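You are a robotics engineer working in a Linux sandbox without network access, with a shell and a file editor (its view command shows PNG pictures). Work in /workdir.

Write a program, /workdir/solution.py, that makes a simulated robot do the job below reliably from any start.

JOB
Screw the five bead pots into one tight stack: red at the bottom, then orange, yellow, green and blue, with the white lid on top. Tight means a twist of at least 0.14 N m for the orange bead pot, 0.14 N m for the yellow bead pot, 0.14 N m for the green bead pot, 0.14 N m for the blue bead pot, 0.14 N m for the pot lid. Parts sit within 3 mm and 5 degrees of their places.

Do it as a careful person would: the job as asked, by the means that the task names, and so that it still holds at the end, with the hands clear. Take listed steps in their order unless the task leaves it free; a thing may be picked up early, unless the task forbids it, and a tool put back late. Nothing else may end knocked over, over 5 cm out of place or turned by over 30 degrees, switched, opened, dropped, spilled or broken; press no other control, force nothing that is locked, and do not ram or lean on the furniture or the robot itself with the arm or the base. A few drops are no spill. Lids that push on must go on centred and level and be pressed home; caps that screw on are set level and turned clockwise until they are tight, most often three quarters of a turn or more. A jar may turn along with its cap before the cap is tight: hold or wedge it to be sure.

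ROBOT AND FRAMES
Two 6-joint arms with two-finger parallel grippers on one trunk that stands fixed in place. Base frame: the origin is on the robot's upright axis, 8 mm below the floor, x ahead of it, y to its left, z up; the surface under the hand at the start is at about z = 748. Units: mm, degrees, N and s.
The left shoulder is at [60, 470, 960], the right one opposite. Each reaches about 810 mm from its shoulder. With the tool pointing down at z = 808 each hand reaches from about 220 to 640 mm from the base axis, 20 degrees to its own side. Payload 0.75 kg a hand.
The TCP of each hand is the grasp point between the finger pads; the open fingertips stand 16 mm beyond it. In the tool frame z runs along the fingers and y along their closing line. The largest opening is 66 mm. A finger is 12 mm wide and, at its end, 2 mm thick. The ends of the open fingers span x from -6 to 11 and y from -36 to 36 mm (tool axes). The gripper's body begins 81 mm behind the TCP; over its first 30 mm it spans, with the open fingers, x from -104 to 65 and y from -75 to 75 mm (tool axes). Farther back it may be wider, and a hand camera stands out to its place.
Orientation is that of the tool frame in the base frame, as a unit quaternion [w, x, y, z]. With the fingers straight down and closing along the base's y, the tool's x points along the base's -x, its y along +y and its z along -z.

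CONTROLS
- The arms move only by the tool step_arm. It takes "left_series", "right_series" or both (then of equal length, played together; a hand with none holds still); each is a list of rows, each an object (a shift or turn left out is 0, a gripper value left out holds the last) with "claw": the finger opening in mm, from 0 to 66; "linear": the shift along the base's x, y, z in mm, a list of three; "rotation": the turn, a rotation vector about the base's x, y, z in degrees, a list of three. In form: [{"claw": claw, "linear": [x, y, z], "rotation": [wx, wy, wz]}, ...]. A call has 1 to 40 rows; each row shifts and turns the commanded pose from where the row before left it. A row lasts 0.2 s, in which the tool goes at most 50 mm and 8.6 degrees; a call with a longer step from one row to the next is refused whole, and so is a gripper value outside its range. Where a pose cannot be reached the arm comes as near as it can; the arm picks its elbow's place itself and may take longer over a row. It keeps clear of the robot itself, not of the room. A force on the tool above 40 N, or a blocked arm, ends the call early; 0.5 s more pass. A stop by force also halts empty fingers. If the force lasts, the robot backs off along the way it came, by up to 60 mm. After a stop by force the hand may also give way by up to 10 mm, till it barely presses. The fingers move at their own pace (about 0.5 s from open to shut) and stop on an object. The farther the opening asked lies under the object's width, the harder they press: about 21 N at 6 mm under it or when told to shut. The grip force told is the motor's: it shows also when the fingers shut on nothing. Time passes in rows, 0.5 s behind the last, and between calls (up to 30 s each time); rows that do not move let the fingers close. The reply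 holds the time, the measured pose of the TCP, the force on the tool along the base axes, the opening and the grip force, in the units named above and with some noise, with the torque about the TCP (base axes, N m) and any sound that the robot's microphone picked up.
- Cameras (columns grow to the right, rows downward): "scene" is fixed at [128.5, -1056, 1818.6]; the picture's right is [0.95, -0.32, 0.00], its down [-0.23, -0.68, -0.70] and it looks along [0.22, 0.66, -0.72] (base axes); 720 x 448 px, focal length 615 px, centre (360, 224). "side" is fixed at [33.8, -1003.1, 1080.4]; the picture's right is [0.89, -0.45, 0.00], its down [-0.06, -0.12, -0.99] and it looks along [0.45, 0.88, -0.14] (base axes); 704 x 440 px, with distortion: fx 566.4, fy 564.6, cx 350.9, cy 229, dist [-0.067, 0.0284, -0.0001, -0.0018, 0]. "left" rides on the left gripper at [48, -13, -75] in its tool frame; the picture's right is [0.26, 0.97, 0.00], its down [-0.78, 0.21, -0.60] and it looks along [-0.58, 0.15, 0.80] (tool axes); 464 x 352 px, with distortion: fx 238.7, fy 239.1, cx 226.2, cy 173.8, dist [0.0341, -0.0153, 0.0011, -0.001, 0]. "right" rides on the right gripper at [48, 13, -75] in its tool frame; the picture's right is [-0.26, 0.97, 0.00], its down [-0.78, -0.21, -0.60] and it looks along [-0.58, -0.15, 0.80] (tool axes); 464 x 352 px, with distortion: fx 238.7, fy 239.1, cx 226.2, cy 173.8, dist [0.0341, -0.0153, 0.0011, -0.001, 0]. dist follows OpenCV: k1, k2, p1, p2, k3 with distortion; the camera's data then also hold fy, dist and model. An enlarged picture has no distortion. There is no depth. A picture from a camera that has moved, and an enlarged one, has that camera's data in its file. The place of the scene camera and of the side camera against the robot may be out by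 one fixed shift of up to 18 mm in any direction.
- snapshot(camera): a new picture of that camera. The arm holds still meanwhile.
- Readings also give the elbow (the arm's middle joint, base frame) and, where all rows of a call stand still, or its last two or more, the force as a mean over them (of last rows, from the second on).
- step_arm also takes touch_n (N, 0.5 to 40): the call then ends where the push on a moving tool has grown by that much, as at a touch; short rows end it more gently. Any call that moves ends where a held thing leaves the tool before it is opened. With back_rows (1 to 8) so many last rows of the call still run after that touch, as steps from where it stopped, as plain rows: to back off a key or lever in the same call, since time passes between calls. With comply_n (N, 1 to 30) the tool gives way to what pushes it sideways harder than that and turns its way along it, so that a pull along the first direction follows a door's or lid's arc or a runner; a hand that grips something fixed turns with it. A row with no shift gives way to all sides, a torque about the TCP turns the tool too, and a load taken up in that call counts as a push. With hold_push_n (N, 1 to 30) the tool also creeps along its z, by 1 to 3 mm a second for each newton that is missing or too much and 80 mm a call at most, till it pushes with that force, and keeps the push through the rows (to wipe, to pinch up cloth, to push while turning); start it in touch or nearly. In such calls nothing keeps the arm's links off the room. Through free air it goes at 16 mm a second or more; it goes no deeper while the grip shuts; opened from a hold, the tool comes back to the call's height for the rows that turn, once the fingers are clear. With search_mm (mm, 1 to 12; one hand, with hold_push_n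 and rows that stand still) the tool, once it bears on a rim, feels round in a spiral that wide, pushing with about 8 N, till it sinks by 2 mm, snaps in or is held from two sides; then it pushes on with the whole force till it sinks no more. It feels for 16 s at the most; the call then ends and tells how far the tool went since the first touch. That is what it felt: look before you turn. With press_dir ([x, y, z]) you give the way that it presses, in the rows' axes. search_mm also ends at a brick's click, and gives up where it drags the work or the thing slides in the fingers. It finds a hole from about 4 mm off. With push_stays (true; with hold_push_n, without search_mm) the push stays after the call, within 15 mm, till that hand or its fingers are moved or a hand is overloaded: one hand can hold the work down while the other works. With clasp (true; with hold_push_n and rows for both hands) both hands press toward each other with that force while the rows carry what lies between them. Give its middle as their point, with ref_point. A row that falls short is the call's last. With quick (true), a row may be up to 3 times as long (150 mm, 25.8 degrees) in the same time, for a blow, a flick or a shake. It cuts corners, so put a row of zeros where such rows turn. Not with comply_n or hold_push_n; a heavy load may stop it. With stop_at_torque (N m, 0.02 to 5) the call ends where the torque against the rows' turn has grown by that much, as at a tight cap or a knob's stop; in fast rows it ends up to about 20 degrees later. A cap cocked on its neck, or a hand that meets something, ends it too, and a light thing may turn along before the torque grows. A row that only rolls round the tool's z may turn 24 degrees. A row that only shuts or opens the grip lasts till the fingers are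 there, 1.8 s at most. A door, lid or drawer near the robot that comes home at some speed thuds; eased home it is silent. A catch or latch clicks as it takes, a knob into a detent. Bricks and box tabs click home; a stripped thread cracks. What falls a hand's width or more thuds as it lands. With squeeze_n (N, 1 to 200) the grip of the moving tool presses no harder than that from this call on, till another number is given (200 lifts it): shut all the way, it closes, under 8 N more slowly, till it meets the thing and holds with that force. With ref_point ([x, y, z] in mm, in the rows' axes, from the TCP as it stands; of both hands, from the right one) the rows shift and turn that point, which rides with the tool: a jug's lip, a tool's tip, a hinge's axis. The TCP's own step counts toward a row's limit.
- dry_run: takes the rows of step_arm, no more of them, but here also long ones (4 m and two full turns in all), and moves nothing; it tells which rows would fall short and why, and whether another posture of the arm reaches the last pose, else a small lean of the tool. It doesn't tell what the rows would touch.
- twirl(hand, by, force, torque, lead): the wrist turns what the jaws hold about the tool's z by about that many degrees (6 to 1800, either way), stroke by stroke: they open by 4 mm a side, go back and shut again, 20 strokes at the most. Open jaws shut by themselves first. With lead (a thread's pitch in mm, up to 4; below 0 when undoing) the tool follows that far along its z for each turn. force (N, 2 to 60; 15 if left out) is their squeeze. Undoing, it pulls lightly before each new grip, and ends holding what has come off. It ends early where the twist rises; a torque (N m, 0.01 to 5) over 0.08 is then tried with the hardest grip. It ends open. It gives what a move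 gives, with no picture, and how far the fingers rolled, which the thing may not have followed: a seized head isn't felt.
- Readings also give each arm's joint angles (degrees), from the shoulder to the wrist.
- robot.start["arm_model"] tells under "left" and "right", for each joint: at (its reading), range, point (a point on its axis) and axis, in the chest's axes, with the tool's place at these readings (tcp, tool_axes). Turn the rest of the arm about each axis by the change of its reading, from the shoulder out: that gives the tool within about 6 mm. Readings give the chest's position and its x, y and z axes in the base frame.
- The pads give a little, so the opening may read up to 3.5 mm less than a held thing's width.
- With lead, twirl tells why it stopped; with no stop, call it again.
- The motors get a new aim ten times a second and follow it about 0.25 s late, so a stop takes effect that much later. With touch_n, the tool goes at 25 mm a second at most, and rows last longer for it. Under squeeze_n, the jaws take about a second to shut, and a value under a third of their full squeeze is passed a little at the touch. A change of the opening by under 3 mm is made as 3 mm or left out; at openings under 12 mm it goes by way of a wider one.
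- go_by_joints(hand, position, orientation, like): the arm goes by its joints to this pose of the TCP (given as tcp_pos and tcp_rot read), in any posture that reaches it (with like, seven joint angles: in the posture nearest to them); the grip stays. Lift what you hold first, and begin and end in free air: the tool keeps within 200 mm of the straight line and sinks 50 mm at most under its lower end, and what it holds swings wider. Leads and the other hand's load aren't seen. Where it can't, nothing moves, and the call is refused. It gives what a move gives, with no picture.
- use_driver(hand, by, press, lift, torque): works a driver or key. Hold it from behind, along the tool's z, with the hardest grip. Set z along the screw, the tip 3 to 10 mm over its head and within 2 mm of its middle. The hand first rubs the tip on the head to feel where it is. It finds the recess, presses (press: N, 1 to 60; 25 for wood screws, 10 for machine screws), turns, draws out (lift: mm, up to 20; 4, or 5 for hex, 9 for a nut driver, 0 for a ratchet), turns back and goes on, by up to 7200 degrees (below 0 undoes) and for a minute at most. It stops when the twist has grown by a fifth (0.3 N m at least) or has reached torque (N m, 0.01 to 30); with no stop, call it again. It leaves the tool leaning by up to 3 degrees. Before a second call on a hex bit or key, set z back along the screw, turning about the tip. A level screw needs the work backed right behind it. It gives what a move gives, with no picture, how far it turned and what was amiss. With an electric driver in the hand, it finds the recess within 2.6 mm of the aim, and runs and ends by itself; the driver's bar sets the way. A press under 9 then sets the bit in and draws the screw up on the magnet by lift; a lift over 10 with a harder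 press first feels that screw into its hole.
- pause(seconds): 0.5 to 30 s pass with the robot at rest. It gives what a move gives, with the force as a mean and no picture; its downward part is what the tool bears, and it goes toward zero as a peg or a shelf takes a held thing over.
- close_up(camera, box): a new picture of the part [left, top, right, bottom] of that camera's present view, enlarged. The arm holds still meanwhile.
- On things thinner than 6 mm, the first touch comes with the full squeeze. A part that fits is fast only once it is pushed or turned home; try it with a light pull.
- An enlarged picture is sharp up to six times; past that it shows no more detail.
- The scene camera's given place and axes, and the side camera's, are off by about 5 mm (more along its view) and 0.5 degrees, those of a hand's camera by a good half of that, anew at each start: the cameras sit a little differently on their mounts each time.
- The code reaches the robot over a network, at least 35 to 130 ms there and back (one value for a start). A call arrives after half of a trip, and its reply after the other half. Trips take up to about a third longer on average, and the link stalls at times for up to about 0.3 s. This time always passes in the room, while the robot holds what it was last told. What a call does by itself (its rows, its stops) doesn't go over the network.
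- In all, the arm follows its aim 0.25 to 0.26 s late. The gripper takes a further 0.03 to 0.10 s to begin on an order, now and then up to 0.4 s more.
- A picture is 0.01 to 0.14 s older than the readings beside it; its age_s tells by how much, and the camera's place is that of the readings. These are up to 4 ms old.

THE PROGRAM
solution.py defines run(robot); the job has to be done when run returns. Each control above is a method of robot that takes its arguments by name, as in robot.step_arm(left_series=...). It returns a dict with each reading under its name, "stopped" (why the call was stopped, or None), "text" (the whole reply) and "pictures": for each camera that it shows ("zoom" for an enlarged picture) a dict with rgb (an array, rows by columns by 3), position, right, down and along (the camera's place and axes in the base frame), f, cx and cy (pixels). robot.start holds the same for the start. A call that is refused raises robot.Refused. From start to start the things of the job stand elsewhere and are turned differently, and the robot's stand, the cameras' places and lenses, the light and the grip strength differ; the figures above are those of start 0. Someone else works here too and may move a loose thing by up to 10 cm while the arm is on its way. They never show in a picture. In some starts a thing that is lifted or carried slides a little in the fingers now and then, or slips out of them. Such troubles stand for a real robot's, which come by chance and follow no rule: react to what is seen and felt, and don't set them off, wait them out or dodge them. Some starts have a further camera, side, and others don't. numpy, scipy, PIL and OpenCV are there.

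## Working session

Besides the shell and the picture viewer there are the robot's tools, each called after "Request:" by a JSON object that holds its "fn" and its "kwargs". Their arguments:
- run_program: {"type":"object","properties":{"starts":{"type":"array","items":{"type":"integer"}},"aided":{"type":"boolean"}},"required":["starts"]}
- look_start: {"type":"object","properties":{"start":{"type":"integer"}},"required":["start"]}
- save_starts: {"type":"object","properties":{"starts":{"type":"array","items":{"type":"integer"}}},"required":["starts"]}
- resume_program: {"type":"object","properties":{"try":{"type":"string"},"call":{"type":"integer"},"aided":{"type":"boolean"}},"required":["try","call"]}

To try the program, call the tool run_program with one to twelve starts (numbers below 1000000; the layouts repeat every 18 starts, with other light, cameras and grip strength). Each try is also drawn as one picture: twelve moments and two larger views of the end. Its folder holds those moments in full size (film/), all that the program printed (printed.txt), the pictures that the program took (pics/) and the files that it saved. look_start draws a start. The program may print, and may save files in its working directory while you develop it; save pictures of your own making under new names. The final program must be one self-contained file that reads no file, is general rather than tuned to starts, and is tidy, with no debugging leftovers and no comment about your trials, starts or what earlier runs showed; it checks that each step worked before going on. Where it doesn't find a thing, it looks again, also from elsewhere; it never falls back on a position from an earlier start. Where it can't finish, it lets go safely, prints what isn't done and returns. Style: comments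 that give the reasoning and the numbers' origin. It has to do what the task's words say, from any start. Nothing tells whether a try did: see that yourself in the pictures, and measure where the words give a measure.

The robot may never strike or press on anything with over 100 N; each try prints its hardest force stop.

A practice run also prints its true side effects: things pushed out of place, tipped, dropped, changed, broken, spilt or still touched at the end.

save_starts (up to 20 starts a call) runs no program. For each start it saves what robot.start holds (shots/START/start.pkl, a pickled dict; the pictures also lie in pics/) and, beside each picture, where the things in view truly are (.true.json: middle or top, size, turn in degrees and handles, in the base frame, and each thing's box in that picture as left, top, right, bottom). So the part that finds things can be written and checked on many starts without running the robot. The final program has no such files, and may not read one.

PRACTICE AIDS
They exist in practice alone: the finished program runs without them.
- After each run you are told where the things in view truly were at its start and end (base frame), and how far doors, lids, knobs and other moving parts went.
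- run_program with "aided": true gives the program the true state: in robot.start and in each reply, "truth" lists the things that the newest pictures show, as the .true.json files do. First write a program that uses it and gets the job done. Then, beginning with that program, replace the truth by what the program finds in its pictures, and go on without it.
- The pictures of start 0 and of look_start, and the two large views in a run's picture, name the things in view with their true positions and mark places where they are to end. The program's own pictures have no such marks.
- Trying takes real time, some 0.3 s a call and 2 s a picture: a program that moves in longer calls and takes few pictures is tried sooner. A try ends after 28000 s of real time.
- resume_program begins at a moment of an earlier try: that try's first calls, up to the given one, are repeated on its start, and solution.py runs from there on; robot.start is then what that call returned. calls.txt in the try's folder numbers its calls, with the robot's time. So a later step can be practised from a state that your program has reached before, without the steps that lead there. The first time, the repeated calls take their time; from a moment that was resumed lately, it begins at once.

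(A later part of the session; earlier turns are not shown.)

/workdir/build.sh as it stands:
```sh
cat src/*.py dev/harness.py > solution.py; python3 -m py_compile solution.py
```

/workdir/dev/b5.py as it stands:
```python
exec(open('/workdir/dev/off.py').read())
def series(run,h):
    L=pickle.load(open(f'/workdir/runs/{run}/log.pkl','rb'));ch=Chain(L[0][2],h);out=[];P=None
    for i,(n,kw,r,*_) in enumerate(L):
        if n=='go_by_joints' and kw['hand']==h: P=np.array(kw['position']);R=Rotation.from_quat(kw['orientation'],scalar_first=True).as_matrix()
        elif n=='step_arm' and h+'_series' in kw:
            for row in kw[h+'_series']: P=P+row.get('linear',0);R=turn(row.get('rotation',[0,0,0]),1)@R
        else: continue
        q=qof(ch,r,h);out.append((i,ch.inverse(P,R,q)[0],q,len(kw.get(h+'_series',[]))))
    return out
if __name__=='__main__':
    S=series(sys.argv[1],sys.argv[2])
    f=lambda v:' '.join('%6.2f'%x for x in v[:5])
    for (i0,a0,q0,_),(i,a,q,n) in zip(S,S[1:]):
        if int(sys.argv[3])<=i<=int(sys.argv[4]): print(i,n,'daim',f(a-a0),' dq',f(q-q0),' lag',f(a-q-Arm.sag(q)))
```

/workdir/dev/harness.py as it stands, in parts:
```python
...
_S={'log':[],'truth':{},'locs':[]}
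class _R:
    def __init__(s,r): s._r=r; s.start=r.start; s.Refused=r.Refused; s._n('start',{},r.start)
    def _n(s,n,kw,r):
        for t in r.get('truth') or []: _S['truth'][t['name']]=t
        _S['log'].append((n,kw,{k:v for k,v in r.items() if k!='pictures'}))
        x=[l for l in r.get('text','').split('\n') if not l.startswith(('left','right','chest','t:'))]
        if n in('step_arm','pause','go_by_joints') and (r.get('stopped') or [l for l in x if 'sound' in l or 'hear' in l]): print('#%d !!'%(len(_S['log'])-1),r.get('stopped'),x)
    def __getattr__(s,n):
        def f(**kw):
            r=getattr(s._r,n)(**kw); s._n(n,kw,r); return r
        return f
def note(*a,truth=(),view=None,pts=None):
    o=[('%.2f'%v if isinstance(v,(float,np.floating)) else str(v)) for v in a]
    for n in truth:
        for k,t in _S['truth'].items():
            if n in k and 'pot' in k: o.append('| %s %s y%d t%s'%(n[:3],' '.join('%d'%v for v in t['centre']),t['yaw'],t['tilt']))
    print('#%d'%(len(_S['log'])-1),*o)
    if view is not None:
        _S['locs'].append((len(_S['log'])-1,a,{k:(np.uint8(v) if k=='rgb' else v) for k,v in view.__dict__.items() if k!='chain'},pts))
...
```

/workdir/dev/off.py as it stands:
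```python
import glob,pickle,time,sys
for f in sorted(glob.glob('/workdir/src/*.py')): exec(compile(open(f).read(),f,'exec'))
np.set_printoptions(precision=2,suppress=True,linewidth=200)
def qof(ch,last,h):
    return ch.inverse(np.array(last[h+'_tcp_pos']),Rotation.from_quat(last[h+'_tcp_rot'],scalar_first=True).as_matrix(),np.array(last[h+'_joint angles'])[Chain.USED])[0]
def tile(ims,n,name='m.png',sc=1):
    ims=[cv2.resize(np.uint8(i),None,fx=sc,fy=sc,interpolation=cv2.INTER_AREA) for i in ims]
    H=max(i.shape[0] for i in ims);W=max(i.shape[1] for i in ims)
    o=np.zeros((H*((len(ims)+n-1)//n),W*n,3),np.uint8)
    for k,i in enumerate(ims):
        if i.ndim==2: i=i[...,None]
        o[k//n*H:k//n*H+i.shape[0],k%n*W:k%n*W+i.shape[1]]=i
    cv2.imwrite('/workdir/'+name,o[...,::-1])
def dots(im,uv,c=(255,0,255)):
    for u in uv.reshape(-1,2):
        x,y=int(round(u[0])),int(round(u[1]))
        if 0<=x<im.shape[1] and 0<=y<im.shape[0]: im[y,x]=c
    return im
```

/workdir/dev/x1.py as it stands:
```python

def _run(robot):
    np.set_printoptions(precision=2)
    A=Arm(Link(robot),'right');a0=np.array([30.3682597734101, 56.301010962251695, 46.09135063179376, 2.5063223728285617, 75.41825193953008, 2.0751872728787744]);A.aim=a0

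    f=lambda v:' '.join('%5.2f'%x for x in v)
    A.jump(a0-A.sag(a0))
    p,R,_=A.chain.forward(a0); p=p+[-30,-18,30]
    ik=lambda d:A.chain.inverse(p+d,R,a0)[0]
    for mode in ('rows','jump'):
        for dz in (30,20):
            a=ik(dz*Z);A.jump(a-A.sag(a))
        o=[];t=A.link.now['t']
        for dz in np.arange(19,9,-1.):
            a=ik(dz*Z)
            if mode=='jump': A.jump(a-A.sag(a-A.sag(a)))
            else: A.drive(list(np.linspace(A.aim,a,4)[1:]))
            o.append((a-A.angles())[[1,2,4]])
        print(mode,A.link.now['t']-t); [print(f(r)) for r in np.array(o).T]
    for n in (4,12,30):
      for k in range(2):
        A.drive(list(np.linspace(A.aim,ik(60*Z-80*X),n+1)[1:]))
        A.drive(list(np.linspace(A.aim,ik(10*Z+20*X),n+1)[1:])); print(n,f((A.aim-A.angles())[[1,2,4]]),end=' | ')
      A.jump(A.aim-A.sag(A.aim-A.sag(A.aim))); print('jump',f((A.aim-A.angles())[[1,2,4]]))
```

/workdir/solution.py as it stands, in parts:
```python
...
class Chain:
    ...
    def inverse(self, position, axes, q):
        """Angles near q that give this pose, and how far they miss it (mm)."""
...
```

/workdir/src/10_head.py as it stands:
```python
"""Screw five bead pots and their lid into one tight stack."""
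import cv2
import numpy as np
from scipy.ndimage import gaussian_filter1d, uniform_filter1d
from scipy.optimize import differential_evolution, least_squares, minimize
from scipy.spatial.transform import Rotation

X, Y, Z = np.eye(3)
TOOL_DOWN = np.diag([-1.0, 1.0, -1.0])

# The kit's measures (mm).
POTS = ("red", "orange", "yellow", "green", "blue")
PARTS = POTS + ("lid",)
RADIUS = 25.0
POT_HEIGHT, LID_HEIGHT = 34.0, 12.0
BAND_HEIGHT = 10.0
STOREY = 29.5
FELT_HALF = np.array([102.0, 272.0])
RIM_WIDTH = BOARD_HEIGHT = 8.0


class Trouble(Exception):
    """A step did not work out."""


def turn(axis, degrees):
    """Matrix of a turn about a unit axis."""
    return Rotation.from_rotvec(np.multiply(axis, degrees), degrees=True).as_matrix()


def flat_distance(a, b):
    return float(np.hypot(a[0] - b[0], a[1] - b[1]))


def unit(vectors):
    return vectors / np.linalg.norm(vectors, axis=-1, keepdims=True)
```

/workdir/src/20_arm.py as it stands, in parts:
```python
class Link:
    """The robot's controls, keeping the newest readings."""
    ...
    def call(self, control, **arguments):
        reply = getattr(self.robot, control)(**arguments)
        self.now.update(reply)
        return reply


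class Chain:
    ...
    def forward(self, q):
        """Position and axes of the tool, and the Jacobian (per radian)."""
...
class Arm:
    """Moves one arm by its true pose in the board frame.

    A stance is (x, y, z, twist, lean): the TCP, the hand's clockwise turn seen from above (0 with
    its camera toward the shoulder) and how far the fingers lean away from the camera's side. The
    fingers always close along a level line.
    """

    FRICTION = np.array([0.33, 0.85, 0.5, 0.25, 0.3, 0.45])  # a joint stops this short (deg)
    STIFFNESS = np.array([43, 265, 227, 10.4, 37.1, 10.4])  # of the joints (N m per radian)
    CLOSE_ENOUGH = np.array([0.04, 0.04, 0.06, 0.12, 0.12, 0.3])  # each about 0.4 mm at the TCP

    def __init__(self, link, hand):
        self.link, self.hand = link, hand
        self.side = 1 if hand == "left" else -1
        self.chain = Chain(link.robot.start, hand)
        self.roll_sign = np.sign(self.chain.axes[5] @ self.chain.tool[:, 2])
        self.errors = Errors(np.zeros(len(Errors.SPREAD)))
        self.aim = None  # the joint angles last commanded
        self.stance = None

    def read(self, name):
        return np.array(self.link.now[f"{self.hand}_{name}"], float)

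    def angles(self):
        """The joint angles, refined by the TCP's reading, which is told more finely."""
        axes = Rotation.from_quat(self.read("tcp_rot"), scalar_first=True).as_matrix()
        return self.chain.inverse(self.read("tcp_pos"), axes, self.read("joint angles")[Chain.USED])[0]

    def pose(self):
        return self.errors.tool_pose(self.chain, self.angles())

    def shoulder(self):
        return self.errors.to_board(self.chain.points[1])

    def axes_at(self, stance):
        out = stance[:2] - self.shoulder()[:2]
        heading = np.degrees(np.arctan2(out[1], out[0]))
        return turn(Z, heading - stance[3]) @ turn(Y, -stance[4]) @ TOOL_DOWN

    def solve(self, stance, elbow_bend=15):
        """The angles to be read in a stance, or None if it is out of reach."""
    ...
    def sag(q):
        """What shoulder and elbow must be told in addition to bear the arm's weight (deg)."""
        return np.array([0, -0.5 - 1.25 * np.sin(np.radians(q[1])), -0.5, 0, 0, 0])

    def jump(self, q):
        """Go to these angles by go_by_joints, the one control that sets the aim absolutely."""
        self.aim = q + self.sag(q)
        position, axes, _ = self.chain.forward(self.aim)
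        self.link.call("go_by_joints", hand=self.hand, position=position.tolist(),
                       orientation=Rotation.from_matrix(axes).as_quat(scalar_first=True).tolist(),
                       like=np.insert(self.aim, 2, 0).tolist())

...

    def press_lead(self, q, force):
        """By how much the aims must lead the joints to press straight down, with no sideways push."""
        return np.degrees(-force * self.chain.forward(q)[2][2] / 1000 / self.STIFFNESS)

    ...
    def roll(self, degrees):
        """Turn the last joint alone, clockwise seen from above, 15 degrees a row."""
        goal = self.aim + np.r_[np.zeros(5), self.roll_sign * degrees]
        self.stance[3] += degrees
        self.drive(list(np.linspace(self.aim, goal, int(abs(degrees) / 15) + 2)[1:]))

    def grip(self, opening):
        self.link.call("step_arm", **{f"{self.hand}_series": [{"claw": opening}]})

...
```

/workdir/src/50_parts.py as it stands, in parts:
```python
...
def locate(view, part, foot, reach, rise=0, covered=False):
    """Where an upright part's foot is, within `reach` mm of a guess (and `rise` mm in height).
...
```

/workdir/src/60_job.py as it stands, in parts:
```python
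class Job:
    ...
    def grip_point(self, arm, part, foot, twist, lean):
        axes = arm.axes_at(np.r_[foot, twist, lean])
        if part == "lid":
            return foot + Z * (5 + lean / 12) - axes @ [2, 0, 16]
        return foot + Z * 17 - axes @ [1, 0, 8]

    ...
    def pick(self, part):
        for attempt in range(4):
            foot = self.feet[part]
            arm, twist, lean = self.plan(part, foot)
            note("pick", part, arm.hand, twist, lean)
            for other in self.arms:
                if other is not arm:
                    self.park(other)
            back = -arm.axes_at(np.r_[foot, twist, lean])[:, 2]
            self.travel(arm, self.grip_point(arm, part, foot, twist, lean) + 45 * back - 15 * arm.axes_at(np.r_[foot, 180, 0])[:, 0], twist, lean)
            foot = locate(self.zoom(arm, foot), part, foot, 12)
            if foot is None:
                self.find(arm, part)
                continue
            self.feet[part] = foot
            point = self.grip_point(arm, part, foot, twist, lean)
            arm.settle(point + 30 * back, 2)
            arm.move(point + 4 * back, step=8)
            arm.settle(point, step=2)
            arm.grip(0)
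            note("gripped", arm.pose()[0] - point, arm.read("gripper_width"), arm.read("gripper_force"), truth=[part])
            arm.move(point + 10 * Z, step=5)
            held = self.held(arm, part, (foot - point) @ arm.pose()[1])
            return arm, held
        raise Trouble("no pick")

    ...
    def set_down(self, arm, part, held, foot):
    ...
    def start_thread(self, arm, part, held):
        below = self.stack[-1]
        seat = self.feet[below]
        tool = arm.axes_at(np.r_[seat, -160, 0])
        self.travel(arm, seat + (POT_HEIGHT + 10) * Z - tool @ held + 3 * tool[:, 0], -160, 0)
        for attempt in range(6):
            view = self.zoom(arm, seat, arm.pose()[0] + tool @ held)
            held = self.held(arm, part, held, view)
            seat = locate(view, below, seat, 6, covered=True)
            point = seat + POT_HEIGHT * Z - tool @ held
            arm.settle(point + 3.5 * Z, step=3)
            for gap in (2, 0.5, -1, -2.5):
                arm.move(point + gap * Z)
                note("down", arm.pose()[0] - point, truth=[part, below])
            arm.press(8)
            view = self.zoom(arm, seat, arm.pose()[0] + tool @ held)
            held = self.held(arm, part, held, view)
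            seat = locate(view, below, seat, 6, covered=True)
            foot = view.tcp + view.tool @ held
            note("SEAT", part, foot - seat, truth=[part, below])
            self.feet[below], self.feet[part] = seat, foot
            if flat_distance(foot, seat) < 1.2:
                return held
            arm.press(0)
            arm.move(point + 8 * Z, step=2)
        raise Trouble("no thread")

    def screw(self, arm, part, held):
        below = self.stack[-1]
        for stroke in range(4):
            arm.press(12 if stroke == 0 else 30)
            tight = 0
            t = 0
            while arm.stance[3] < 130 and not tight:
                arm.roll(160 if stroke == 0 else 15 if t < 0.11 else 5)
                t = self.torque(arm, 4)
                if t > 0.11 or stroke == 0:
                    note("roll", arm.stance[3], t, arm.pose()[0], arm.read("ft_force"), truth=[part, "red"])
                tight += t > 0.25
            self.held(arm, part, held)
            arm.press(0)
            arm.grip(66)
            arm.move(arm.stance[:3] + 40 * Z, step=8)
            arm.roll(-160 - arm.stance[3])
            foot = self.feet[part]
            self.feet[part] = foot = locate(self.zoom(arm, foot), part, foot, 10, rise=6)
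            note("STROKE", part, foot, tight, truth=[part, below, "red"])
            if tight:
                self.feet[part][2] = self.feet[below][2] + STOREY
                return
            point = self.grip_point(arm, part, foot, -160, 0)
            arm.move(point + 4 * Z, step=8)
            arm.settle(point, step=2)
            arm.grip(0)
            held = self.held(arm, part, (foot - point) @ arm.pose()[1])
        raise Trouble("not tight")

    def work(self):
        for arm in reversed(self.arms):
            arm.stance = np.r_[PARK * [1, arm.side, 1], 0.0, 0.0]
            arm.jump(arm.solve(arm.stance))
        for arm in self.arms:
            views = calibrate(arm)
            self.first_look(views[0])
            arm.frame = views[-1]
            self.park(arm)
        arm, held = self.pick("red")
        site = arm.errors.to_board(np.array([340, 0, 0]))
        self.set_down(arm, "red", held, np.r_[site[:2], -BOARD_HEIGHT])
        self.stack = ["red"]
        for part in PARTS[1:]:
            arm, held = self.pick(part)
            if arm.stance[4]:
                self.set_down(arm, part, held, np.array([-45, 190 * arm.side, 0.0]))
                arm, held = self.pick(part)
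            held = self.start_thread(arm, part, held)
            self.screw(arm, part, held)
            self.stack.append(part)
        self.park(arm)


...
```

```bash
cd /workdir
python3 - <<'E'
s=open('src/20_arm.py').read()
a=s.index('    def jump(self, q):'); b=s.index('    def press_lead')
s=s[:a]+'''    def jump(self, aim):
        """Command these angles by go_by_joints, the one control that sets the aim absolutely."""
        position, axes, _ = self.chain.forward(aim)
        self.link.call("go_by_joints", hand=self.hand, position=position.tolist(),
                       orientation=Rotation.from_matrix(axes).as_quat(scalar_first=True).tolist(),
                       like=np.insert(aim, 2, 0).tolist())
        self.aim = aim

    def take_stance(self):
        """Adopt the stance that the arm is in."""
        position, axes = self.pose()
        ahead = np.cross(axes[:, 1], Z)
        twist = self.heading(position) - np.degrees(np.arctan2(ahead[1], ahead[0]))
        self.stance = np.r_[position, (twist + 180) % 360 - 180, np.degrees(np.arcsin(axes[:, 2] @ ahead))]

    def drive(self, aims):
        """Command a series of joint angles, one a row."""
        poses = [self.chain.forward(q)[:2] for q in [self.aim, *aims]]
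        rows = [{"linear": (p1 - p0).tolist(),
                 "rotation": Rotation.from_matrix(r1 @ r0.T).as_rotvec(degrees=True).tolist()}
                for (p0, r0), (p1, r1) in zip(poses, poses[1:])]
        self.aim = aims[-1]
        for first in range(0, len(rows), 40):
            reply = self.link.call("step_arm", **{f"{self.hand}_series": rows[first:first + 40]})
            if reply["stopped"] or "out of reach" in reply["text"]:
                self.jump(self.angles() + self.sag(self.angles()))
                self.take_stance()
                raise Trouble(f"the {self.hand} arm: {reply['stopped'] or 'out of reach'}")

    def follow(self, path):
        """Make the joints pass through these angles, leading each by its friction."""
        last = self.angles()
        lead = self.aim - last - self.sag(last)
        aims = []
        for q in path:
            sign = np.sign(q - last) * (np.abs(q - last) > self.CLOSE_ENOUGH)
            # A joint that goes on keeps the lead that it has shown to need.
            lead = np.where(sign, sign * np.clip(sign * lead, 0.8 * self.FRICTION, 3 * self.FRICTION), lead)
            if not aims:  # take up the slack first, and gently: a jerk shakes the wrist about
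                aims = list(np.linspace(self.aim, last + self.sag(last) + lead, 4)[1:])
            last = np.where(sign, q, last)
            aims.append(last + self.sag(last) + lead)
        self.drive(aims)

    def move(self, position, twist=None, lean=None, step=25.0):
        """Go straight to a stance, at most `step` mm a row, easing in and out."""
        goal = np.r_[position, self.stance[3] if twist is None else twist,
                     self.stance[4] if lean is None else lean]
        way = goal - self.stance
        length, angle = np.linalg.norm(way[:3]), np.hypot(*way[3:])
        # 8 degrees a row at most, of which the waist's swing takes up to one for every 4 mm.
        parts = np.linspace(0, 1, int(1.5 * max(length / step, (angle + length / 4) / 8)) + 3)[1:]
        path = [self.solve(self.stance + way * t * t * (3 - 2 * t)) for t in parts]
        if any(q is None for q in path):
            raise Trouble(f"the {self.hand} hand cannot reach {np.round(goal)}")
        self.stance = goal
        self.follow(path)
        if length > 25 or angle > 10:
            self.jump(self.aim)  # long rows leave the robot's own aim a few millimetres off

    def trim(self, position, within=0.4):
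        """Take out a small sideways miss with waist and wrist, which have the least friction."""
        for _ in range(5):
            miss = self.errors.board_axes @ (position - self.pose()[0])
            if np.hypot(*miss[:2]) < within:
                break
            q = self.angles()
            goal = q.copy()
            goal[[0, 4]] += np.degrees(np.linalg.solve(self.chain.forward(q)[2][:2, [0, 4]], miss[:2]))
            self.follow([goal])

    def settle(self, position, step=4.0):
        """Move, and correct what friction has left over."""
        for _ in range(4):
            self.move(position, step=step)
            if np.all(np.abs(self.pose()[0] - position) < [1.5, 1.5, 1.0]):
                break
        self.trim(position)
        note("settle", _, self.pose()[0] - position, np.degrees(self.pose()[1][:2, 2]))

'''+s[b:]
s=s.replace('''    def axes_at(self, stance):
        out = stance[:2] - self.shoulder()[:2]
        heading = np.degrees(np.arctan2(out[1], out[0]))
        return turn(Z, heading - stance[3])''','''    def heading(self, position):
        """Direction from the shoulder to a place (deg)."""
        out = position[:2] - self.shoulder()[:2]
        return np.degrees(np.arctan2(out[1], out[0]))

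    def axes_at(self, stance):
        return turn(Z, self.heading(stance) - stance[3])''')
open('src/20_arm.py','w').write(s)
s=open('src/10_head.py').read().replace('STOREY = 29.5','STOREY = 28.0');open('src/10_head.py','w').write(s)
s=open('src/60_job.py').read()
s=s.replace("[2, 0, 16]","[0.5, 0, 16]").replace("[1, 0, 8]","[0, 0, 8]")
s=s.replace("arm.settle(point + 30 * back, 2)","arm.move(point + 30 * back)")
s=s.replace('''            for gap in (2, 0.5, -1, -2.5):
                arm.move(point + gap * Z)
''','''            for gap in (2, 0.5, -1, -2.5):
                arm.move(point + gap * Z)
                if gap > 0:
                    arm.trim(point, 0.6)
''')
s=s.replace('''            seat = locate(view, below, seat, 6, covered=True)
            foot = view.tcp + view.tool @ held
''','''            foot = view.tcp + view.tool @ held
            seat = locate(view, below, np.r_[foot[:2], seat[2]], 6, covered=True)
''')
s=s.replace('''            arm, held = self.pick(part)
            if arm.stance[4]:
                self.set_down(arm, part, held, np.array([-45, 190 * arm.side, 0.0]))
                arm, held = self.pick(part)
            held = self.start_thread(arm, part, held)
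''','''            for attempt in range(3):
                try:
                    arm, held = self.pick(part)
                    if arm.stance[4]:
                        self.set_down(arm, part, held, np.array([-45, 190 * arm.side, 0.0]))
                        arm, held = self.pick(part)
                    held = self.start_thread(arm, part, held)
                    break
                except Trouble as t:
                    print(t)
                    arm.grip(66)
''')
s=s.replace("arm.roll(160 if stroke == 0 else 15 if t < 0.11 else 5)","arm.roll(160 if stroke == 0 else 100 if arm.stance[3] < -150 else 15 if t < 0.11 else 5)")
open('src/60_job.py','w').write(s)
E
sh build.sh; cat > show.sh <<'E'
grep -E "$2" runs/$1/printed.txt | cut -c1-${3:-170}
E
python3 - <<'E'
s=open('/workdir/dev/harness.py').read()
s=s.replace("    print('#%d'%(len(_S['log'])-1),*o)","    _F.write(' '.join(['#%d'%(len(_S['log'])-1)]+o)+'\\n'); _F.flush()")
s=s.replace("class _R:","_F=open('notes.txt','w')\nclass _R:").replace("r.get('stopped'),x)","[l[:90] for l in x])")
open('/workdir/dev/harness.py','w').write(s)
E
sed -i 's/printed.txt/notes.txt/' show.sh; sh build.sh
```

```text
(no output)
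```

Request:
{"fn": "run_program", "kwargs": {"starts": [1], "aided": true}}

```text
start 1: the program ran to its end; ended at 1307 s after 838 calls; force stops 0; side effects: pot lid is still touched; picture: runs/017_start1/film.png
truly, at the start (base frame, mm): red bead pot middle [509.0, 25.0, 767.0], turned -88.0 degrees; orange bead pot middle [557.0, -173.0, 767.0], turned -88.0 degrees; yellow bead pot middle [475.0, 144.0, 767.0], turned -88.0 degrees; green bead pot middle [484.0, -96.0, 767.0], turned -88.0 degrees; blue bead pot middle [542.0, 226.0, 767.0], turned -88.0 degrees; pot lid middle [572.0, -48.0, 756.0], turned -88.0 degrees; bead pot board middle [509.0, 25.0, 746.0], turned -88.0 degrees
truly, at the end (base frame, mm): red bead pot middle [346.0, 3.0, 759.0], turned 55.0 degrees; orange bead pot middle [346.0, 3.0, 787.0], turned 81.0 degrees; yellow bead pot middle [346.0, 3.0, 815.0], turned 31.0 degrees; green bead pot middle [345.0, 3.0, 843.0], turned -106.0 degrees; blue bead pot middle [345.0, 3.0, 872.0], turned -151.0 degrees; pot lid middle [345.0, 3.0, 891.0], turned 132.0 degrees; bead pot board middle [509.0, 25.0, 746.0], turned -88.0 degrees; pot stack leaflet middle [770.0, 89.0, 875.0], turned -91.0 degrees
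#115 !! ['stopped in row 7 (right hand): the held thing left the tool; the commanded pose is now the']
the right arm: stopped in row 7 (right hand): the held thing left the tool; the commanded pose is now the measured one
#132 !! ['stopped in row 7 (right hand): the held thing left the tool; the commanded pose is now the']
the right arm: stopped in row 7 (right hand): the held thing left the tool; the commanded pose is now the measured one
Traceback (most recent call last):
  File "solution.py", line 846, in run
    try: _run(_R(robot))
         ~~~~^^^^^^^^^^^
  File "solution.py", line 818, in run
    Job(robot).work()
    ~~~~~~~~~~~~~~~^^
  File "solution.py", line 812, in work
    self.screw(arm, part, held)
    ~~~~~~~~~~^^^^^^^^^^^^^^^^^
  File "solution.py", line 769, in screw
    self.held(arm, part, held)
    ~~~~~~~~~^^^^^^^^^^^^^^^^^
  File "solution.py", line 706, in held
    raise Trouble("held part not seen")
<run_path>.Trouble: held part not seen
```

```bash
cd /workdir && sh show.sh 017_start1 settle | cut -d' ' -f3- | tr -s ' ' | tr '\n' ';'; echo; sh show.sh 017_start1 'SEAT|STROKE' 60;  sh show.sh 017_start1 'roll.*(blu|lid)|held|loc lid' | tail -62 | tr -s ' '
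```

```text
3 [-0.3 0. -3.1] [ 9.9 -11. ];2 [-0.5 0.8 -3.6] [ 0.2 -0.2];0 [-0. 0.2 -3.2] [-0.2 -0.1];3 [-0.1 0.4 -1. ] [ 0.1 -0.2];3 [-0.1 -0.1 -1.3] [0.4 0.1];0 [ 0.5 0.1 -1.5] [0.3 0.4];3 [-0.7 1.1 -1.1] [-0.4 0.3];3 [-1. 0.2 -2.8] [ 0.2 -0. ];0 [ 0.1 0.2 -3.6] [ 0.1 -0.3];2 [-0.8 0.3 3.3] [-0.2 -0.1];3 [-0.2 -0.2 3.2] [-0.2 -0.1];2 [-1.2 -1. -0.4] [-0. -0.5];3 [ 0.1 0.1 -1.5] [-0.1 0.1];2 [-0.2 0.1 3.2] [ 0.4 -0.1];2 [-0.4 0.2 0.8] [-0.2 0. ];3 [ 0.5 -0.2 -0.1] [-0.2 -0.2];3 [ 1. -1.5 -0.3] [ 0.2 -0.6];3 [ 0.4 -0. 7.3] [ 0.5 -0.3];0 [-0. -0.4 -0.6] [15.3 11.6];1 [0.5 0. 0.3] [ 0.2 -0. ];1 [1.2 0.8 3.1] [0.2 0.6];
#179 SEAT orange [ 0.   0.2 34.7] | ora 346 5 792 y104 t1 | 
#195 STROKE orange [-164.3  -17.    24.1] 0 | ora 345 2 789 
#253 STROKE orange [-164.5  -19.2   22.5] 1 | ora 345 -1 787
#303 SEAT yellow [ 0.2 -0.5 34.4] | yel 345 -1 820 y50 t1 | 
#319 STROKE yellow [-167.2  -18.7   51.3] 0 | yel 343 0 817 
#420 STROKE yellow [-165.2  -10.5   50. ] 0 | yel 345 9 815 
#452 STROKE yellow [-167.4   -6.5   49.4] 1 | yel 342 13 815
#497 SEAT green [-4.1  0.4 35. ] | gre 342 11 849 y93 t1 | y
#519 SEAT green [ 0.3  0.2 34. ] | gre 347 10 848 y92 t0 | y
#535 STROKE green [-163.5  -11.3   79.4] 0 | gre 346 8 845 y
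#593 STROKE green [-162.9  -13.5   77.9] 1 | gre 347 5 843 y
#641 SEAT blue [ 1.9  3.4 35. ] | blu 347 6 877 y35 t0 | gre
#669 SEAT blue [ 0.3 -0.3 34.1] | blu 345 5 876 y35 t0 | gre
#685 STROKE blue [-164.8  -11.6  107.5] 0 | blu 345 7 873 y7
#750 STROKE blue [-165.5  -11.2  105.6] 1 | blu 344 8 872 y-
#828 SEAT lid [-0.7 -0.1 33.1] | lid 346 7 894 y92 t1 | blu 
#81 held [ 3.6 -0.1 20.3]
#114 held [ 0.3 -0.4 21.6]
#131 held [-0.6 -0.8 22. ]
#153 held [-0.5 -0.5 23.8]
#160 held [-0.8 -0.4 25.1]
#179 held [-0.5 -0.2 24.1]
#189 held [-0.1 -0.2 23.7]
#205 held [-0.6 -0.6 23.7]
#247 held [-0.2 -0.2 21.6]
#276 held [-1.2 -0.2 22. ]
#283 held [-1.2 0. 22.8]
#303 held [-1.2 -0. 23. ]
#313 held [-1.1 -0. 22.7]
#328 held [ 0.3 -0.2 20.9]
#414 held [-0.8 0. 15.2]
#432 held [-0.3 0.2 28.5]
#446 held [-0.4 -0.2 20.8]
#473 held [-0.3 -0.3 27.7]
#480 held [-0. -0.3 32. ]
#497 held [ 0.1 -0.3 31.9]
#500 held [-0.3 -0.4 31.6]
#519 held [-0.3 -0.3 31.9]
#529 held [ 0.1 -0.3 31.7]
#545 held [-0.3 -0.4 27.7]
#587 held [ 0.5 -0.1 25.4]
#616 held [ 0.6 0.1 25.1]
#623 held [ 0.4 0.7 29.9]
#641 held [ 0.2 -0.1 27.5]
#644 held [ 0.8 -0.3 27.5]
#669 held [ 0.6 0.2 27.5]
#674 roll 0.00 0.07 [-165.2 -14.1 136.2] [0.8 0.8 6.6] | blu 345 5 875 y-125 t0 | red 345 5 759 y72 t0
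#678 roll 160.00 0.06 [-164.9 -11.9 134.9] [-0.7 0.6 5.6] | blu 345 7 873 y75 t0 | red 345 7 759 y67 t0
#679 held [ 0.7 -0. 27.3]
#698 held [-1. 0.3 31.7]
#731 roll 45.00 0.12 [-164.7 -11.4 137.5] [ 0.5 0.5 23.6] | blu 345 7 872 y-129 t0 | red 345 7 759 y67 t0
#735 roll 50.00 0.16 [-164.7 -11.4 137.4] [-0.9 2.9 24.5] | blu 345 7 872 y-134 t0 | red 345 7 759 y67 t0
#739 roll 55.00 0.21 [-164.9 -11.7 137.3] [ 0. 3.1 23.2] | blu 345 7 871 y-138 t0 | red 345 6 759 y65 t0
#743 roll 60.00 0.27 [-165.1 -11.8 137.2] [ 0.4 -0.9 26. ] | blu 344 6 871 y-143 t0 | red 344 6 759 y63 t0
#744 held [-0.6 0.1 31.6]
#758 loc lid [ 58.1 -75.3 0. ] 1.00
#770 loc lid [ 56.1 -76.1 4.7] 1.00
#770 held [ 1.6 -0.6 23. ]
#782 loc lid [ -45. -188.7 0. ] 1.00
#790 loc lid [ -45.4 -189.2 0. ] 1.00
#803 loc lid [ -46.4 -191.1 8.3] 1.00
#803 held [ 1. -0.4 20.5]
#810 loc lid [-164.3 -10.8 142.2] 0.87
#810 held [-0.8 -0.4 22.8]
#828 loc lid [-164.6 -12.6 137.1] 0.90
#828 held [-0.4 -0.6 21.9]
#833 roll 0.00 0.04 [-163.9 -13.7 157.6] [ 0.1 -0.8 7.4] | lid 346 4 892 y-68 t0 | red 347 4 759 y59 t0
#837 roll 160.00 0.08 [-164.3 -15.9 156. ] [-0.9 -0.6 6.7] | lid 345 3 891 y132 t1 | red 346 3 759 y55 t0
#838 loc lid [-164.9 -16.7 134.8] 0.40
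```

```bash
cd /workdir && python3 dev/b5.py 017_start1 left 686 697; python3 dev/b5.py 017_start1 right 120 129; python3 dev/b5.py 017_start1 right 481 496
```

```text
686 12 daim  -0.54   2.63   5.80  -0.35  -6.78  dq  -0.05   0.99   5.69  -0.33  -7.18  lag  -0.31   1.00   0.12  -0.06   0.16
687 0 daim   0.00   0.00  -0.00  -0.00   0.00  dq   0.00   0.00   0.00   0.00   0.00  lag  -0.31   1.00   0.12  -0.06   0.16
688 8 daim  -0.07   0.49   0.39   0.40  -0.55  dq  -0.13   0.73  -0.03   0.20  -0.16  lag  -0.26   0.77   0.53   0.15  -0.23
689 5 daim   0.58  -1.66   0.17  -0.00  -0.00  dq   0.02   0.04   0.09   0.08   0.08  lag   0.29  -0.93   0.61   0.07  -0.31
690 5 daim  -0.00  -0.25   0.08  -0.40  -0.13  dq   0.02  -0.16   0.22  -0.08  -0.28  lag   0.28  -1.02   0.47  -0.25  -0.17
691 5 daim   0.00  -0.09  -1.01  -0.00   0.55  dq   0.00  -0.20  -0.27  -0.26   0.44  lag   0.27  -0.92  -0.28   0.01  -0.06
692 4 daim   0.14   0.00  -0.00   0.00  -0.50  dq  -0.03   0.07  -0.44   0.02  -0.24  lag   0.45  -0.98   0.17  -0.01  -0.32
693 4 daim   0.17   0.00  -0.00   0.00   1.02  dq   0.39  -0.47   0.38   0.08   0.31  lag   0.22  -0.51  -0.21  -0.09   0.39
694 4 daim  -0.74  -0.00   0.00   0.00  -0.80  dq  -0.30   0.02  -0.03  -0.13  -0.68  lag  -0.21  -0.53  -0.19   0.04   0.27
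695 4 daim   0.57  -0.00   0.00  -0.00   0.54  dq   0.04  -0.02  -0.27   0.06   1.12  lag   0.32  -0.52   0.08  -0.03  -0.31
696 4 daim   0.00  -0.00   0.00   0.00  -0.23  dq   0.05  -0.03   0.05  -0.12  -0.35  lag   0.27  -0.49   0.03   0.09  -0.19
697 1 daim  -0.00  -0.00   0.00   0.00  -0.00  dq   0.08   0.10  -0.17  -0.08  -0.15  lag   0.20  -0.59   0.20   0.18  -0.04
120 5 daim   0.00   1.66   0.21   0.00  -0.51  dq   0.02  -0.02   0.67   0.02  -0.18  lag  -0.27   0.95  -0.14  -0.00  -0.33
122 6 daim   1.03   4.70  -6.61   0.00   1.80  dq   0.53   4.55  -5.57  -0.14   1.04  lag   0.22   1.15  -1.18   0.13   0.43
123 9 daim  -0.53   2.43   1.49  -0.00  -3.45  dq  -0.08   2.48   0.41   0.09  -3.14  lag  -0.23   1.13  -0.10   0.04   0.13
124 0 daim   0.00   0.00   0.00  -0.00   0.00  dq   0.00   0.00   0.00   0.00   0.00  lag  -0.23   1.13  -0.10   0.04   0.13
125 8 daim   0.00   0.31  -0.76   0.00  -0.43  dq  -0.01   0.59  -1.01   0.04   0.17  lag  -0.22   0.86   0.15  -0.00  -0.47
126 4 daim   0.00  -0.00   0.00   0.00   1.19  dq   0.00   0.09   0.62   0.01   0.13  lag  -0.22   0.77  -0.47  -0.02   0.60
127 4 daim   0.00   0.00  -0.00  -0.00  -1.48  dq  -0.02   0.03  -0.30   0.03  -0.46  lag  -0.20   0.74  -0.17  -0.04  -0.42
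128 4 daim  -0.00  -0.00   0.00  -0.00   0.89  dq   0.01   0.11  -0.08  -0.05   0.22  lag  -0.21   0.63  -0.09   0.01   0.25
129 1 daim   0.00   0.00  -0.00   0.00   0.00  dq   0.02  -0.03   0.02   0.02   0.48  lag  -0.23   0.66  -0.11  -0.01  -0.24
481 7 daim   0.19  -2.04   1.74  -0.40  -1.05  dq   0.03  -0.30   1.12  -0.32  -0.84  lag   0.34  -1.02   0.83  -0.10  -0.24
482 5 daim   0.11  -0.34   0.43   0.00  -0.00  dq  -0.02  -0.57   0.98   0.00  -0.42  lag   0.47  -0.80   0.28  -0.10   0.17
483 5 daim   0.12   1.70  -1.23   0.00   0.48  dq   0.34   0.26  -0.69  -0.20   0.73  lag   0.25   0.65  -0.27   0.10  -0.08
484 4 daim  -0.58  -0.00   0.00  -0.00  -0.42  dq   0.01  -0.08   0.15   0.03  -0.40  lag  -0.34   0.72  -0.41   0.07  -0.11
485 4 daim  -0.08  -0.00   0.00   0.00  -0.00  dq  -0.01   0.01  -0.03   0.00   0.01  lag  -0.41   0.71  -0.39   0.07  -0.12
486 4 daim  -0.08  -0.00   0.00  -0.00  -0.00  dq  -0.16  -0.06   0.15   0.00  -0.09  lag  -0.33   0.77  -0.54   0.07  -0.03
487 4 daim   0.68   0.00  -0.00  -0.00   0.00  dq   0.04   0.27  -0.50   0.19  -0.08  lag   0.31   0.50  -0.04  -0.11   0.06
488 4 daim  -0.00  -0.00   0.00   0.00   0.69  dq   0.08  -0.02   0.08  -0.15   0.82  lag   0.23   0.52  -0.12   0.04  -0.07
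489 5 daim  -0.67   0.08   0.94   0.40  -0.86  dq  -0.18   0.04   0.37   0.31  -1.11  lag  -0.26   0.56   0.45   0.12   0.18
490 4 daim  -0.00  -0.00   0.00   0.00   0.27  dq   0.04  -0.10   0.19  -0.09  -0.02  lag  -0.30   0.67   0.26   0.22   0.47
491 5 daim   0.00   0.08   0.14  -0.00   0.22  dq  -0.10   0.13  -0.33   0.28   0.87  lag  -0.20   0.61   0.73  -0.06  -0.19
492 4 daim   0.00   0.00  -0.00  -0.00  -0.53  dq  -0.01  -0.12   0.22   0.01  -0.26  lag  -0.19   0.73   0.51  -0.08  -0.46
493 4 daim  -0.00  -0.00   0.00   0.00  -0.44  dq   0.03   0.14  -0.22  -0.14  -0.25  lag  -0.22   0.59   0.73   0.06  -0.65
494 5 daim   0.53   0.08   0.47  -0.40  -0.36  dq  -0.03  -0.19   0.40  -0.12  -0.71  lag   0.33   0.86   0.80  -0.21  -0.30
495 5 daim   0.07   0.26   0.20  -0.00   0.67  dq   0.03   0.02  -0.02  -0.01   0.16  lag   0.37   1.10   1.02  -0.20   0.21
496 5 daim  -0.37  -0.13  -0.41  -0.20  -0.13  dq   0.10  -0.07   0.10  -0.36   0.27  lag  -0.10   1.04   0.51  -0.05  -0.19
```

```bash
cd /workdir && python3 - <<'E'
s=open('dev/x1.py').read()
s=s[:s.index("    f=lambda")]+'''
    f=lambda v:' '.join('%d'%round(100*x) for x in v)
    p,R,_=A.chain.forward(a0); p=p+[-30,-18,40]
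    a0=A.chain.inverse(p,R,a0)[0];A.jump(a0)
    for j,d in ((0,.1),(4,.2),(2,.2),(1,.25)):
      for mode in ('rows','jump'):
        a=a0.copy();a[j]-=3;A.jump(a);A.jump(a0);a=a0.copy();o=[];q0=A.angles()
        for k in range(13):
            a=a.copy();a[j]-=d
            if mode=='jump': A.jump(a)
            else: A.drive(list(np.linspace(A.aim,a,3)[1:]))
            o.append(A.angles()-q0);q0=A.angles()
        o=np.array(o);print(j,mode,f(o[:,j]),'| x',f(np.abs(o).max(0)))
    for mode in ('rows','jump'):
      for d in (1,-1,1,-1):
        a=A.aim.copy();a[4]+=d;q0=A.angles()
        if mode=='jump': A.jump(a)
        else: A.drive(list(np.linspace(A.aim,a,4)[1:]))
        print(mode,f(A.angles()-q0),end=';')
'''
open('dev/x1.py','w').write(s)
E
sh build.sh; cat dev/x1.py >> solution.py
```

```text
(no output)
```

Request:
{"fn": "resume_program", "kwargs": {"try": "014_start1", "call": 78, "aided": true}}

```text
start 1: the program ran to its end; ended at 248 s after 129 calls; force stops 0; side effects: none; picture: runs/018_start1/film.png
truly, at the start (base frame, mm): red bead pot middle [509.0, 25.0, 767.0], turned -88.0 degrees; orange bead pot middle [557.0, -173.0, 767.0], turned -88.0 degrees; yellow bead pot middle [475.0, 144.0, 767.0], turned -88.0 degrees; green bead pot middle [484.0, -96.0, 767.0], turned -88.0 degrees; blue bead pot middle [542.0, 226.0, 767.0], turned -88.0 degrees; pot lid middle [572.0, -48.0, 756.0], turned -88.0 degrees; bead pot board middle [509.0, 25.0, 746.0], turned -88.0 degrees
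truly, at the end (base frame, mm): red bead pot middle [346.0, 2.0, 759.0], turned -102.0 degrees; orange bead pot middle [557.0, -173.0, 767.0], turned -88.0 degrees; yellow bead pot middle [475.0, 144.0, 767.0], turned -88.0 degrees; green bead pot middle [484.0, -96.0, 767.0], turned -88.0 degrees; blue bead pot middle [542.0, 226.0, 767.0], turned -88.0 degrees; pot lid middle [572.0, -48.0, 756.0], turned -88.0 degrees; bead pot board middle [509.0, 25.0, 746.0], turned -88.0 degrees; pot stack leaflet middle [770.0, 89.0, 875.0], turned -91.0 degrees
0 rows 0 1 -1 -7 -6 -8 -8 -9 -8 -5 -1 -6 -6 | x 9 14 25 41 19 8
0 jump -2 0 -1 -9 -6 -10 -21 -13 -10 -13 -7 -2 -13 | x 21 10 18 13 45 21
4 rows 9 -18 13 -123 0 24 0 -93 -2 16 -68 -10 -39 | x 5 7 13 20 123 10
4 jump 47 3 -1 -13 -115 11 0 39 -76 -14 -70 -2 32 | x 6 14 45 18 115 14
2 rows -1 -24 -44 -24 6 3 -12 -6 -19 3 -37 -27 6 | x 7 11 44 19 101 13
2 jump 30 -30 26 -2 -72 17 -22 6 -21 -22 -4 -51 -52 | x 4 13 72 25 71 12
1 rows 1 3 1 -5 2 5 -6 -36 -8 -42 2 -36 -32 | x 8 42 22 30 55 11
1 jump 18 -4 2 -8 0 0 -5 -37 4 -28 -32 -50 -8 | x 5 50 21 12 67 18
rows -1 -20 11 11 89 -2;rows -4 -8 8 4 -72 -7;rows 0 9 -11 -22 56 -4;rows 2 -1 -3 30 -64 4;jump 2 -4 8 -22 50 9;jump 1 -4 7 0 -3 1;jump 1 -3 3 0 0 1;jump -5 -1 2 15 7 -9;
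```

```bash
cd /workdir && cat > dev/b8.py <<'E'
__name__='x';exec(open('/workdir/dev/b5.py').read())
LO=pickle.load(open('runs/017_start1/locs.pkl','rb'))
M=[(v['mount'][0],v['mount'][1]) for i,a,v,p in LO if v['mount'][0][1]>0]
print('mount sd',np.std([m[0] for m in M],0),np.std([Rotation.from_matrix(m[1]@M[0][1].T).as_rotvec(degrees=True) for m in M],0))
L=pickle.load(open('runs/018_start1/log.pkl','rb'))
for n,kw,r in L[33:48]+L[-8:]: print(n[:4],r['t'],r['right_joint angles'],r['right_tcp_pos'],r['right_elbow'])
E
python3 dev/b8.py
```

```text
mount sd [0.18 0.15 0.33] [0.09 0.06 0.07]
go_b 158.8 [30.1, 46.0, 0.0, 62.1, 2.6, 72.1, 1.8] [524.0, -190.7, 832.2] [283.0, -341.1, 1125.0]
step 159.8 [30.1, 46.0, 0.0, 62.2, 2.6, 72.3, 1.8] [523.5, -191.1, 832.4] [283.0, -341.1, 1125.0]
step 160.9 [30.1, 46.0, 0.0, 62.1, 2.4, 72.0, 1.8] [524.5, -191.2, 832.2] [283.0, -341.1, 1125.0]
step 161.9 [30.1, 46.0, 0.0, 62.2, 2.5, 72.0, 1.8] [524.3, -191.0, 832.3] [283.0, -341.1, 1125.0]
step 163.0 [30.1, 46.0, 0.0, 62.1, 2.5, 71.1, 1.8] [527.6, -189.2, 832.3] [283.0, -341.1, 1125.0]
step 164.0 [30.1, 46.0, 0.0, 62.1, 2.5, 71.1, 1.8] [527.6, -189.2, 832.3] [283.0, -341.1, 1125.0]
step 165.0 [30.1, 46.0, 0.0, 62.1, 2.5, 71.2, 1.8] [527.0, -189.7, 832.4] [282.2, -341.0, 1124.8]
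step 166.0 [30.1, 46.0, 0.0, 62.1, 2.5, 71.2, 1.8] [526.9, -189.5, 832.4] [282.2, -341.0, 1124.8]
step 167.1 [30.1, 46.0, 0.0, 62.1, 2.5, 70.3, 1.8] [529.8, -187.4, 832.6] [282.2, -341.0, 1124.8]
step 168.1 [30.1, 46.0, 0.0, 62.1, 2.5, 70.3, 1.8] [529.7, -187.4, 832.6] [282.2, -341.0, 1124.8]
step 169.1 [30.2, 46.0, 0.0, 62.1, 2.5, 70.4, 1.8] [529.4, -187.7, 832.6] [282.2, -341.0, 1124.8]
step 170.1 [30.2, 46.0, 0.0, 62.1, 2.3, 69.8, 1.9] [531.4, -186.8, 832.7] [282.2, -341.0, 1124.8]
step 171.1 [30.2, 46.0, 0.0, 62.1, 2.4, 69.6, 1.9] [531.7, -186.1, 832.9] [282.2, -341.0, 1124.8]
step 172.2 [30.2, 46.0, 0.0, 62.0, 2.5, 69.2, 1.9] [532.9, -185.2, 832.8] [282.2, -341.0, 1124.8]
go_b 173.0 [30.2, 46.0, 0.0, 62.1, 2.5, 69.4, 1.9] [532.4, -185.6, 832.8] [282.2, -341.0, 1124.8]
step 240.9 [30.2, 42.9, 0.0, 62.0, 2.6, 73.0, 1.9] [526.8, -188.4, 862.4] [274.0, -344.9, 1139.0]
step 242.1 [30.2, 42.9, 0.0, 62.0, 2.6, 72.3, 1.9] [528.9, -187.5, 862.9] [274.0, -344.9, 1139.0]
step 243.3 [30.2, 42.9, 0.0, 62.0, 2.4, 72.8, 1.9] [527.9, -188.9, 862.5] [274.0, -344.9, 1139.0]
step 244.5 [30.2, 42.9, 0.0, 62.0, 2.7, 72.1, 1.9] [529.4, -186.7, 862.9] [274.0, -344.9, 1139.0]
go_b 245.4 [30.2, 42.9, 0.0, 62.0, 2.5, 72.6, 1.9] [527.9, -188.2, 862.8] [274.0, -344.9, 1139.0]
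go_b 246.2 [30.2, 42.9, 0.0, 62.0, 2.5, 72.6, 1.9] [527.7, -188.2, 862.8] [274.0, -344.9, 1139.0]
go_b 247.1 [30.2, 42.8, 0.0, 62.1, 2.5, 72.6, 1.9] [527.6, -188.2, 862.9] [273.8, -346.1, 1139.8]
go_b 247.9 [30.2, 42.8, 0.0, 62.2, 2.6, 72.7, 1.9] [527.3, -188.3, 862.9] [273.8, -346.1, 1139.8]
```

```bash
cd /workdir && python3 - <<'E'
s=open('src/20_arm.py').read()
a=s.index('    def follow(self, path):'); b=s.index('    def move(')
s=s[:a]+'''    def follow(self, path):
        """Make the joints pass through these angles, leading each by its friction."""
        last = self.angles()
        way, aims = np.zeros(6, int), []
        for q in path:
            moves = np.abs(q - last) > self.CLOSE_ENOUGH
            way[moves] = np.sign(q - last)[moves]
            lead = way * self.friction[way, range(6)]
            if not aims:  # take up the slack first
                aims = list(np.linspace(self.aim, last + self.sag(last) + lead, 3)[1:])
            last = np.where(moves, q, last)
            aims.append(last + self.sag(last) + lead)
        self.drive(aims)
        self.friction[way, range(6)] += 0.4 * way * np.clip(last - self.angles(), -0.3, 0.3)
        self.friction = np.clip(self.friction, 0.2 * self.FRICTION, 2.5 * self.FRICTION)

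    def relax(self):
        """Aim at where the arm is, so that friction holds every joint fast."""
        q = self.angles()
        self.jump(q + self.sag(q))

'''+s[b:]
a=s.index('        if length > 25 or'); b=s.index('    def press_lead')
s=s[:a]+'''        self.relax()

    def settle(self, position, step=4.0, within=0.6):
        """Move, and correct what friction has left over."""
        self.move(position, step=step)
        for _ in range(10):
            miss = position - self.pose()[0]
            if np.hypot(*miss[:2]) < within and abs(miss[2]) < 1.5 * within:
                break
            q = self.angles()
            change = self.solve(self.stance) - q
            change[3:] *= np.abs(change[3:]) > self.WTOL
            jacobian = np.radians(self.chain.forward(q)[2][:3])
            change[:3] = np.linalg.solve(jacobian[:, :3], self.errors.board_axes @ miss - jacobian[:, 3:] @ change[3:])
            self.follow([q + change])
            self.relax()
        note("settle", _, self.pose()[0] - position, np.degrees(self.pose()[1][:2, 2]))
        return _

'''+s[b:]
s=s.replace("                self.jump(self.angles() + self.sag(self.angles()))","                self.relax()")
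s=s.replace("        self.aim = None ","        self.WTOL = 0.45\n        self.friction = np.tile(self.FRICTION, (3, 1))  # learnt as it goes; row 1 forward, row -1 back\n        self.aim = None ")
s=s.replace("[0.33, 0.85, 0.5, 0.25, 0.3, 0.45]","[0.3, 0.75, 0.5, 0.15, 0.3, 0.45]").replace("q[1])), -0.5, 0, 0, 0]","q[1])), -0.35, 0, 0, 0]")
open('src/20_arm.py','w').write(s)
open('dev/x1.py','w').write('''
def _run(robot):
  l=Link(robot)
  for h,sg in (('left',1),('right',-1)):
    A=Arm(l,h);A.relax();A.take_stance();A.move([300,400*sg,980],0,0)
  for h,sg in (('left',1),('right',-1)):
    A=Arm(l,h);A.relax();A.take_stance()
    for A.WTOL in (0.45,0.15):
        o=[]
        for p,tw in (((340,0,860),-160),((340,0,840),-160),((340,0,900),-160),((340,0,895),-160),((480,130,900),0),((480,130,860),0),((550,200,850),0),((550,200,830),0)):
            p=np.array(p)*[1,sg,1.];A.move(p+6*Z,tw,0);n=A.settle(p);p1=A.pose()[0];A.grip(50);A.grip(66)
            p2=A.pose()[0];A.move(p-2*Z);d=A.pose()[0]-p
            o.append('%d:%.1f/%.1f/%.1f,%.1f'%(n,np.linalg.norm(p1-p),np.linalg.norm(p2-p1),np.hypot(*d[:2]),d[2]))
        print(h[0],A.WTOL,*o)
    A.move([300,400*sg,980],0,0);print((A.friction[1:,:5]*100).astype(int).tolist())
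''')
E
sh build.sh; cat dev/x1.py >> solution.py
```

```text
(no output)
```

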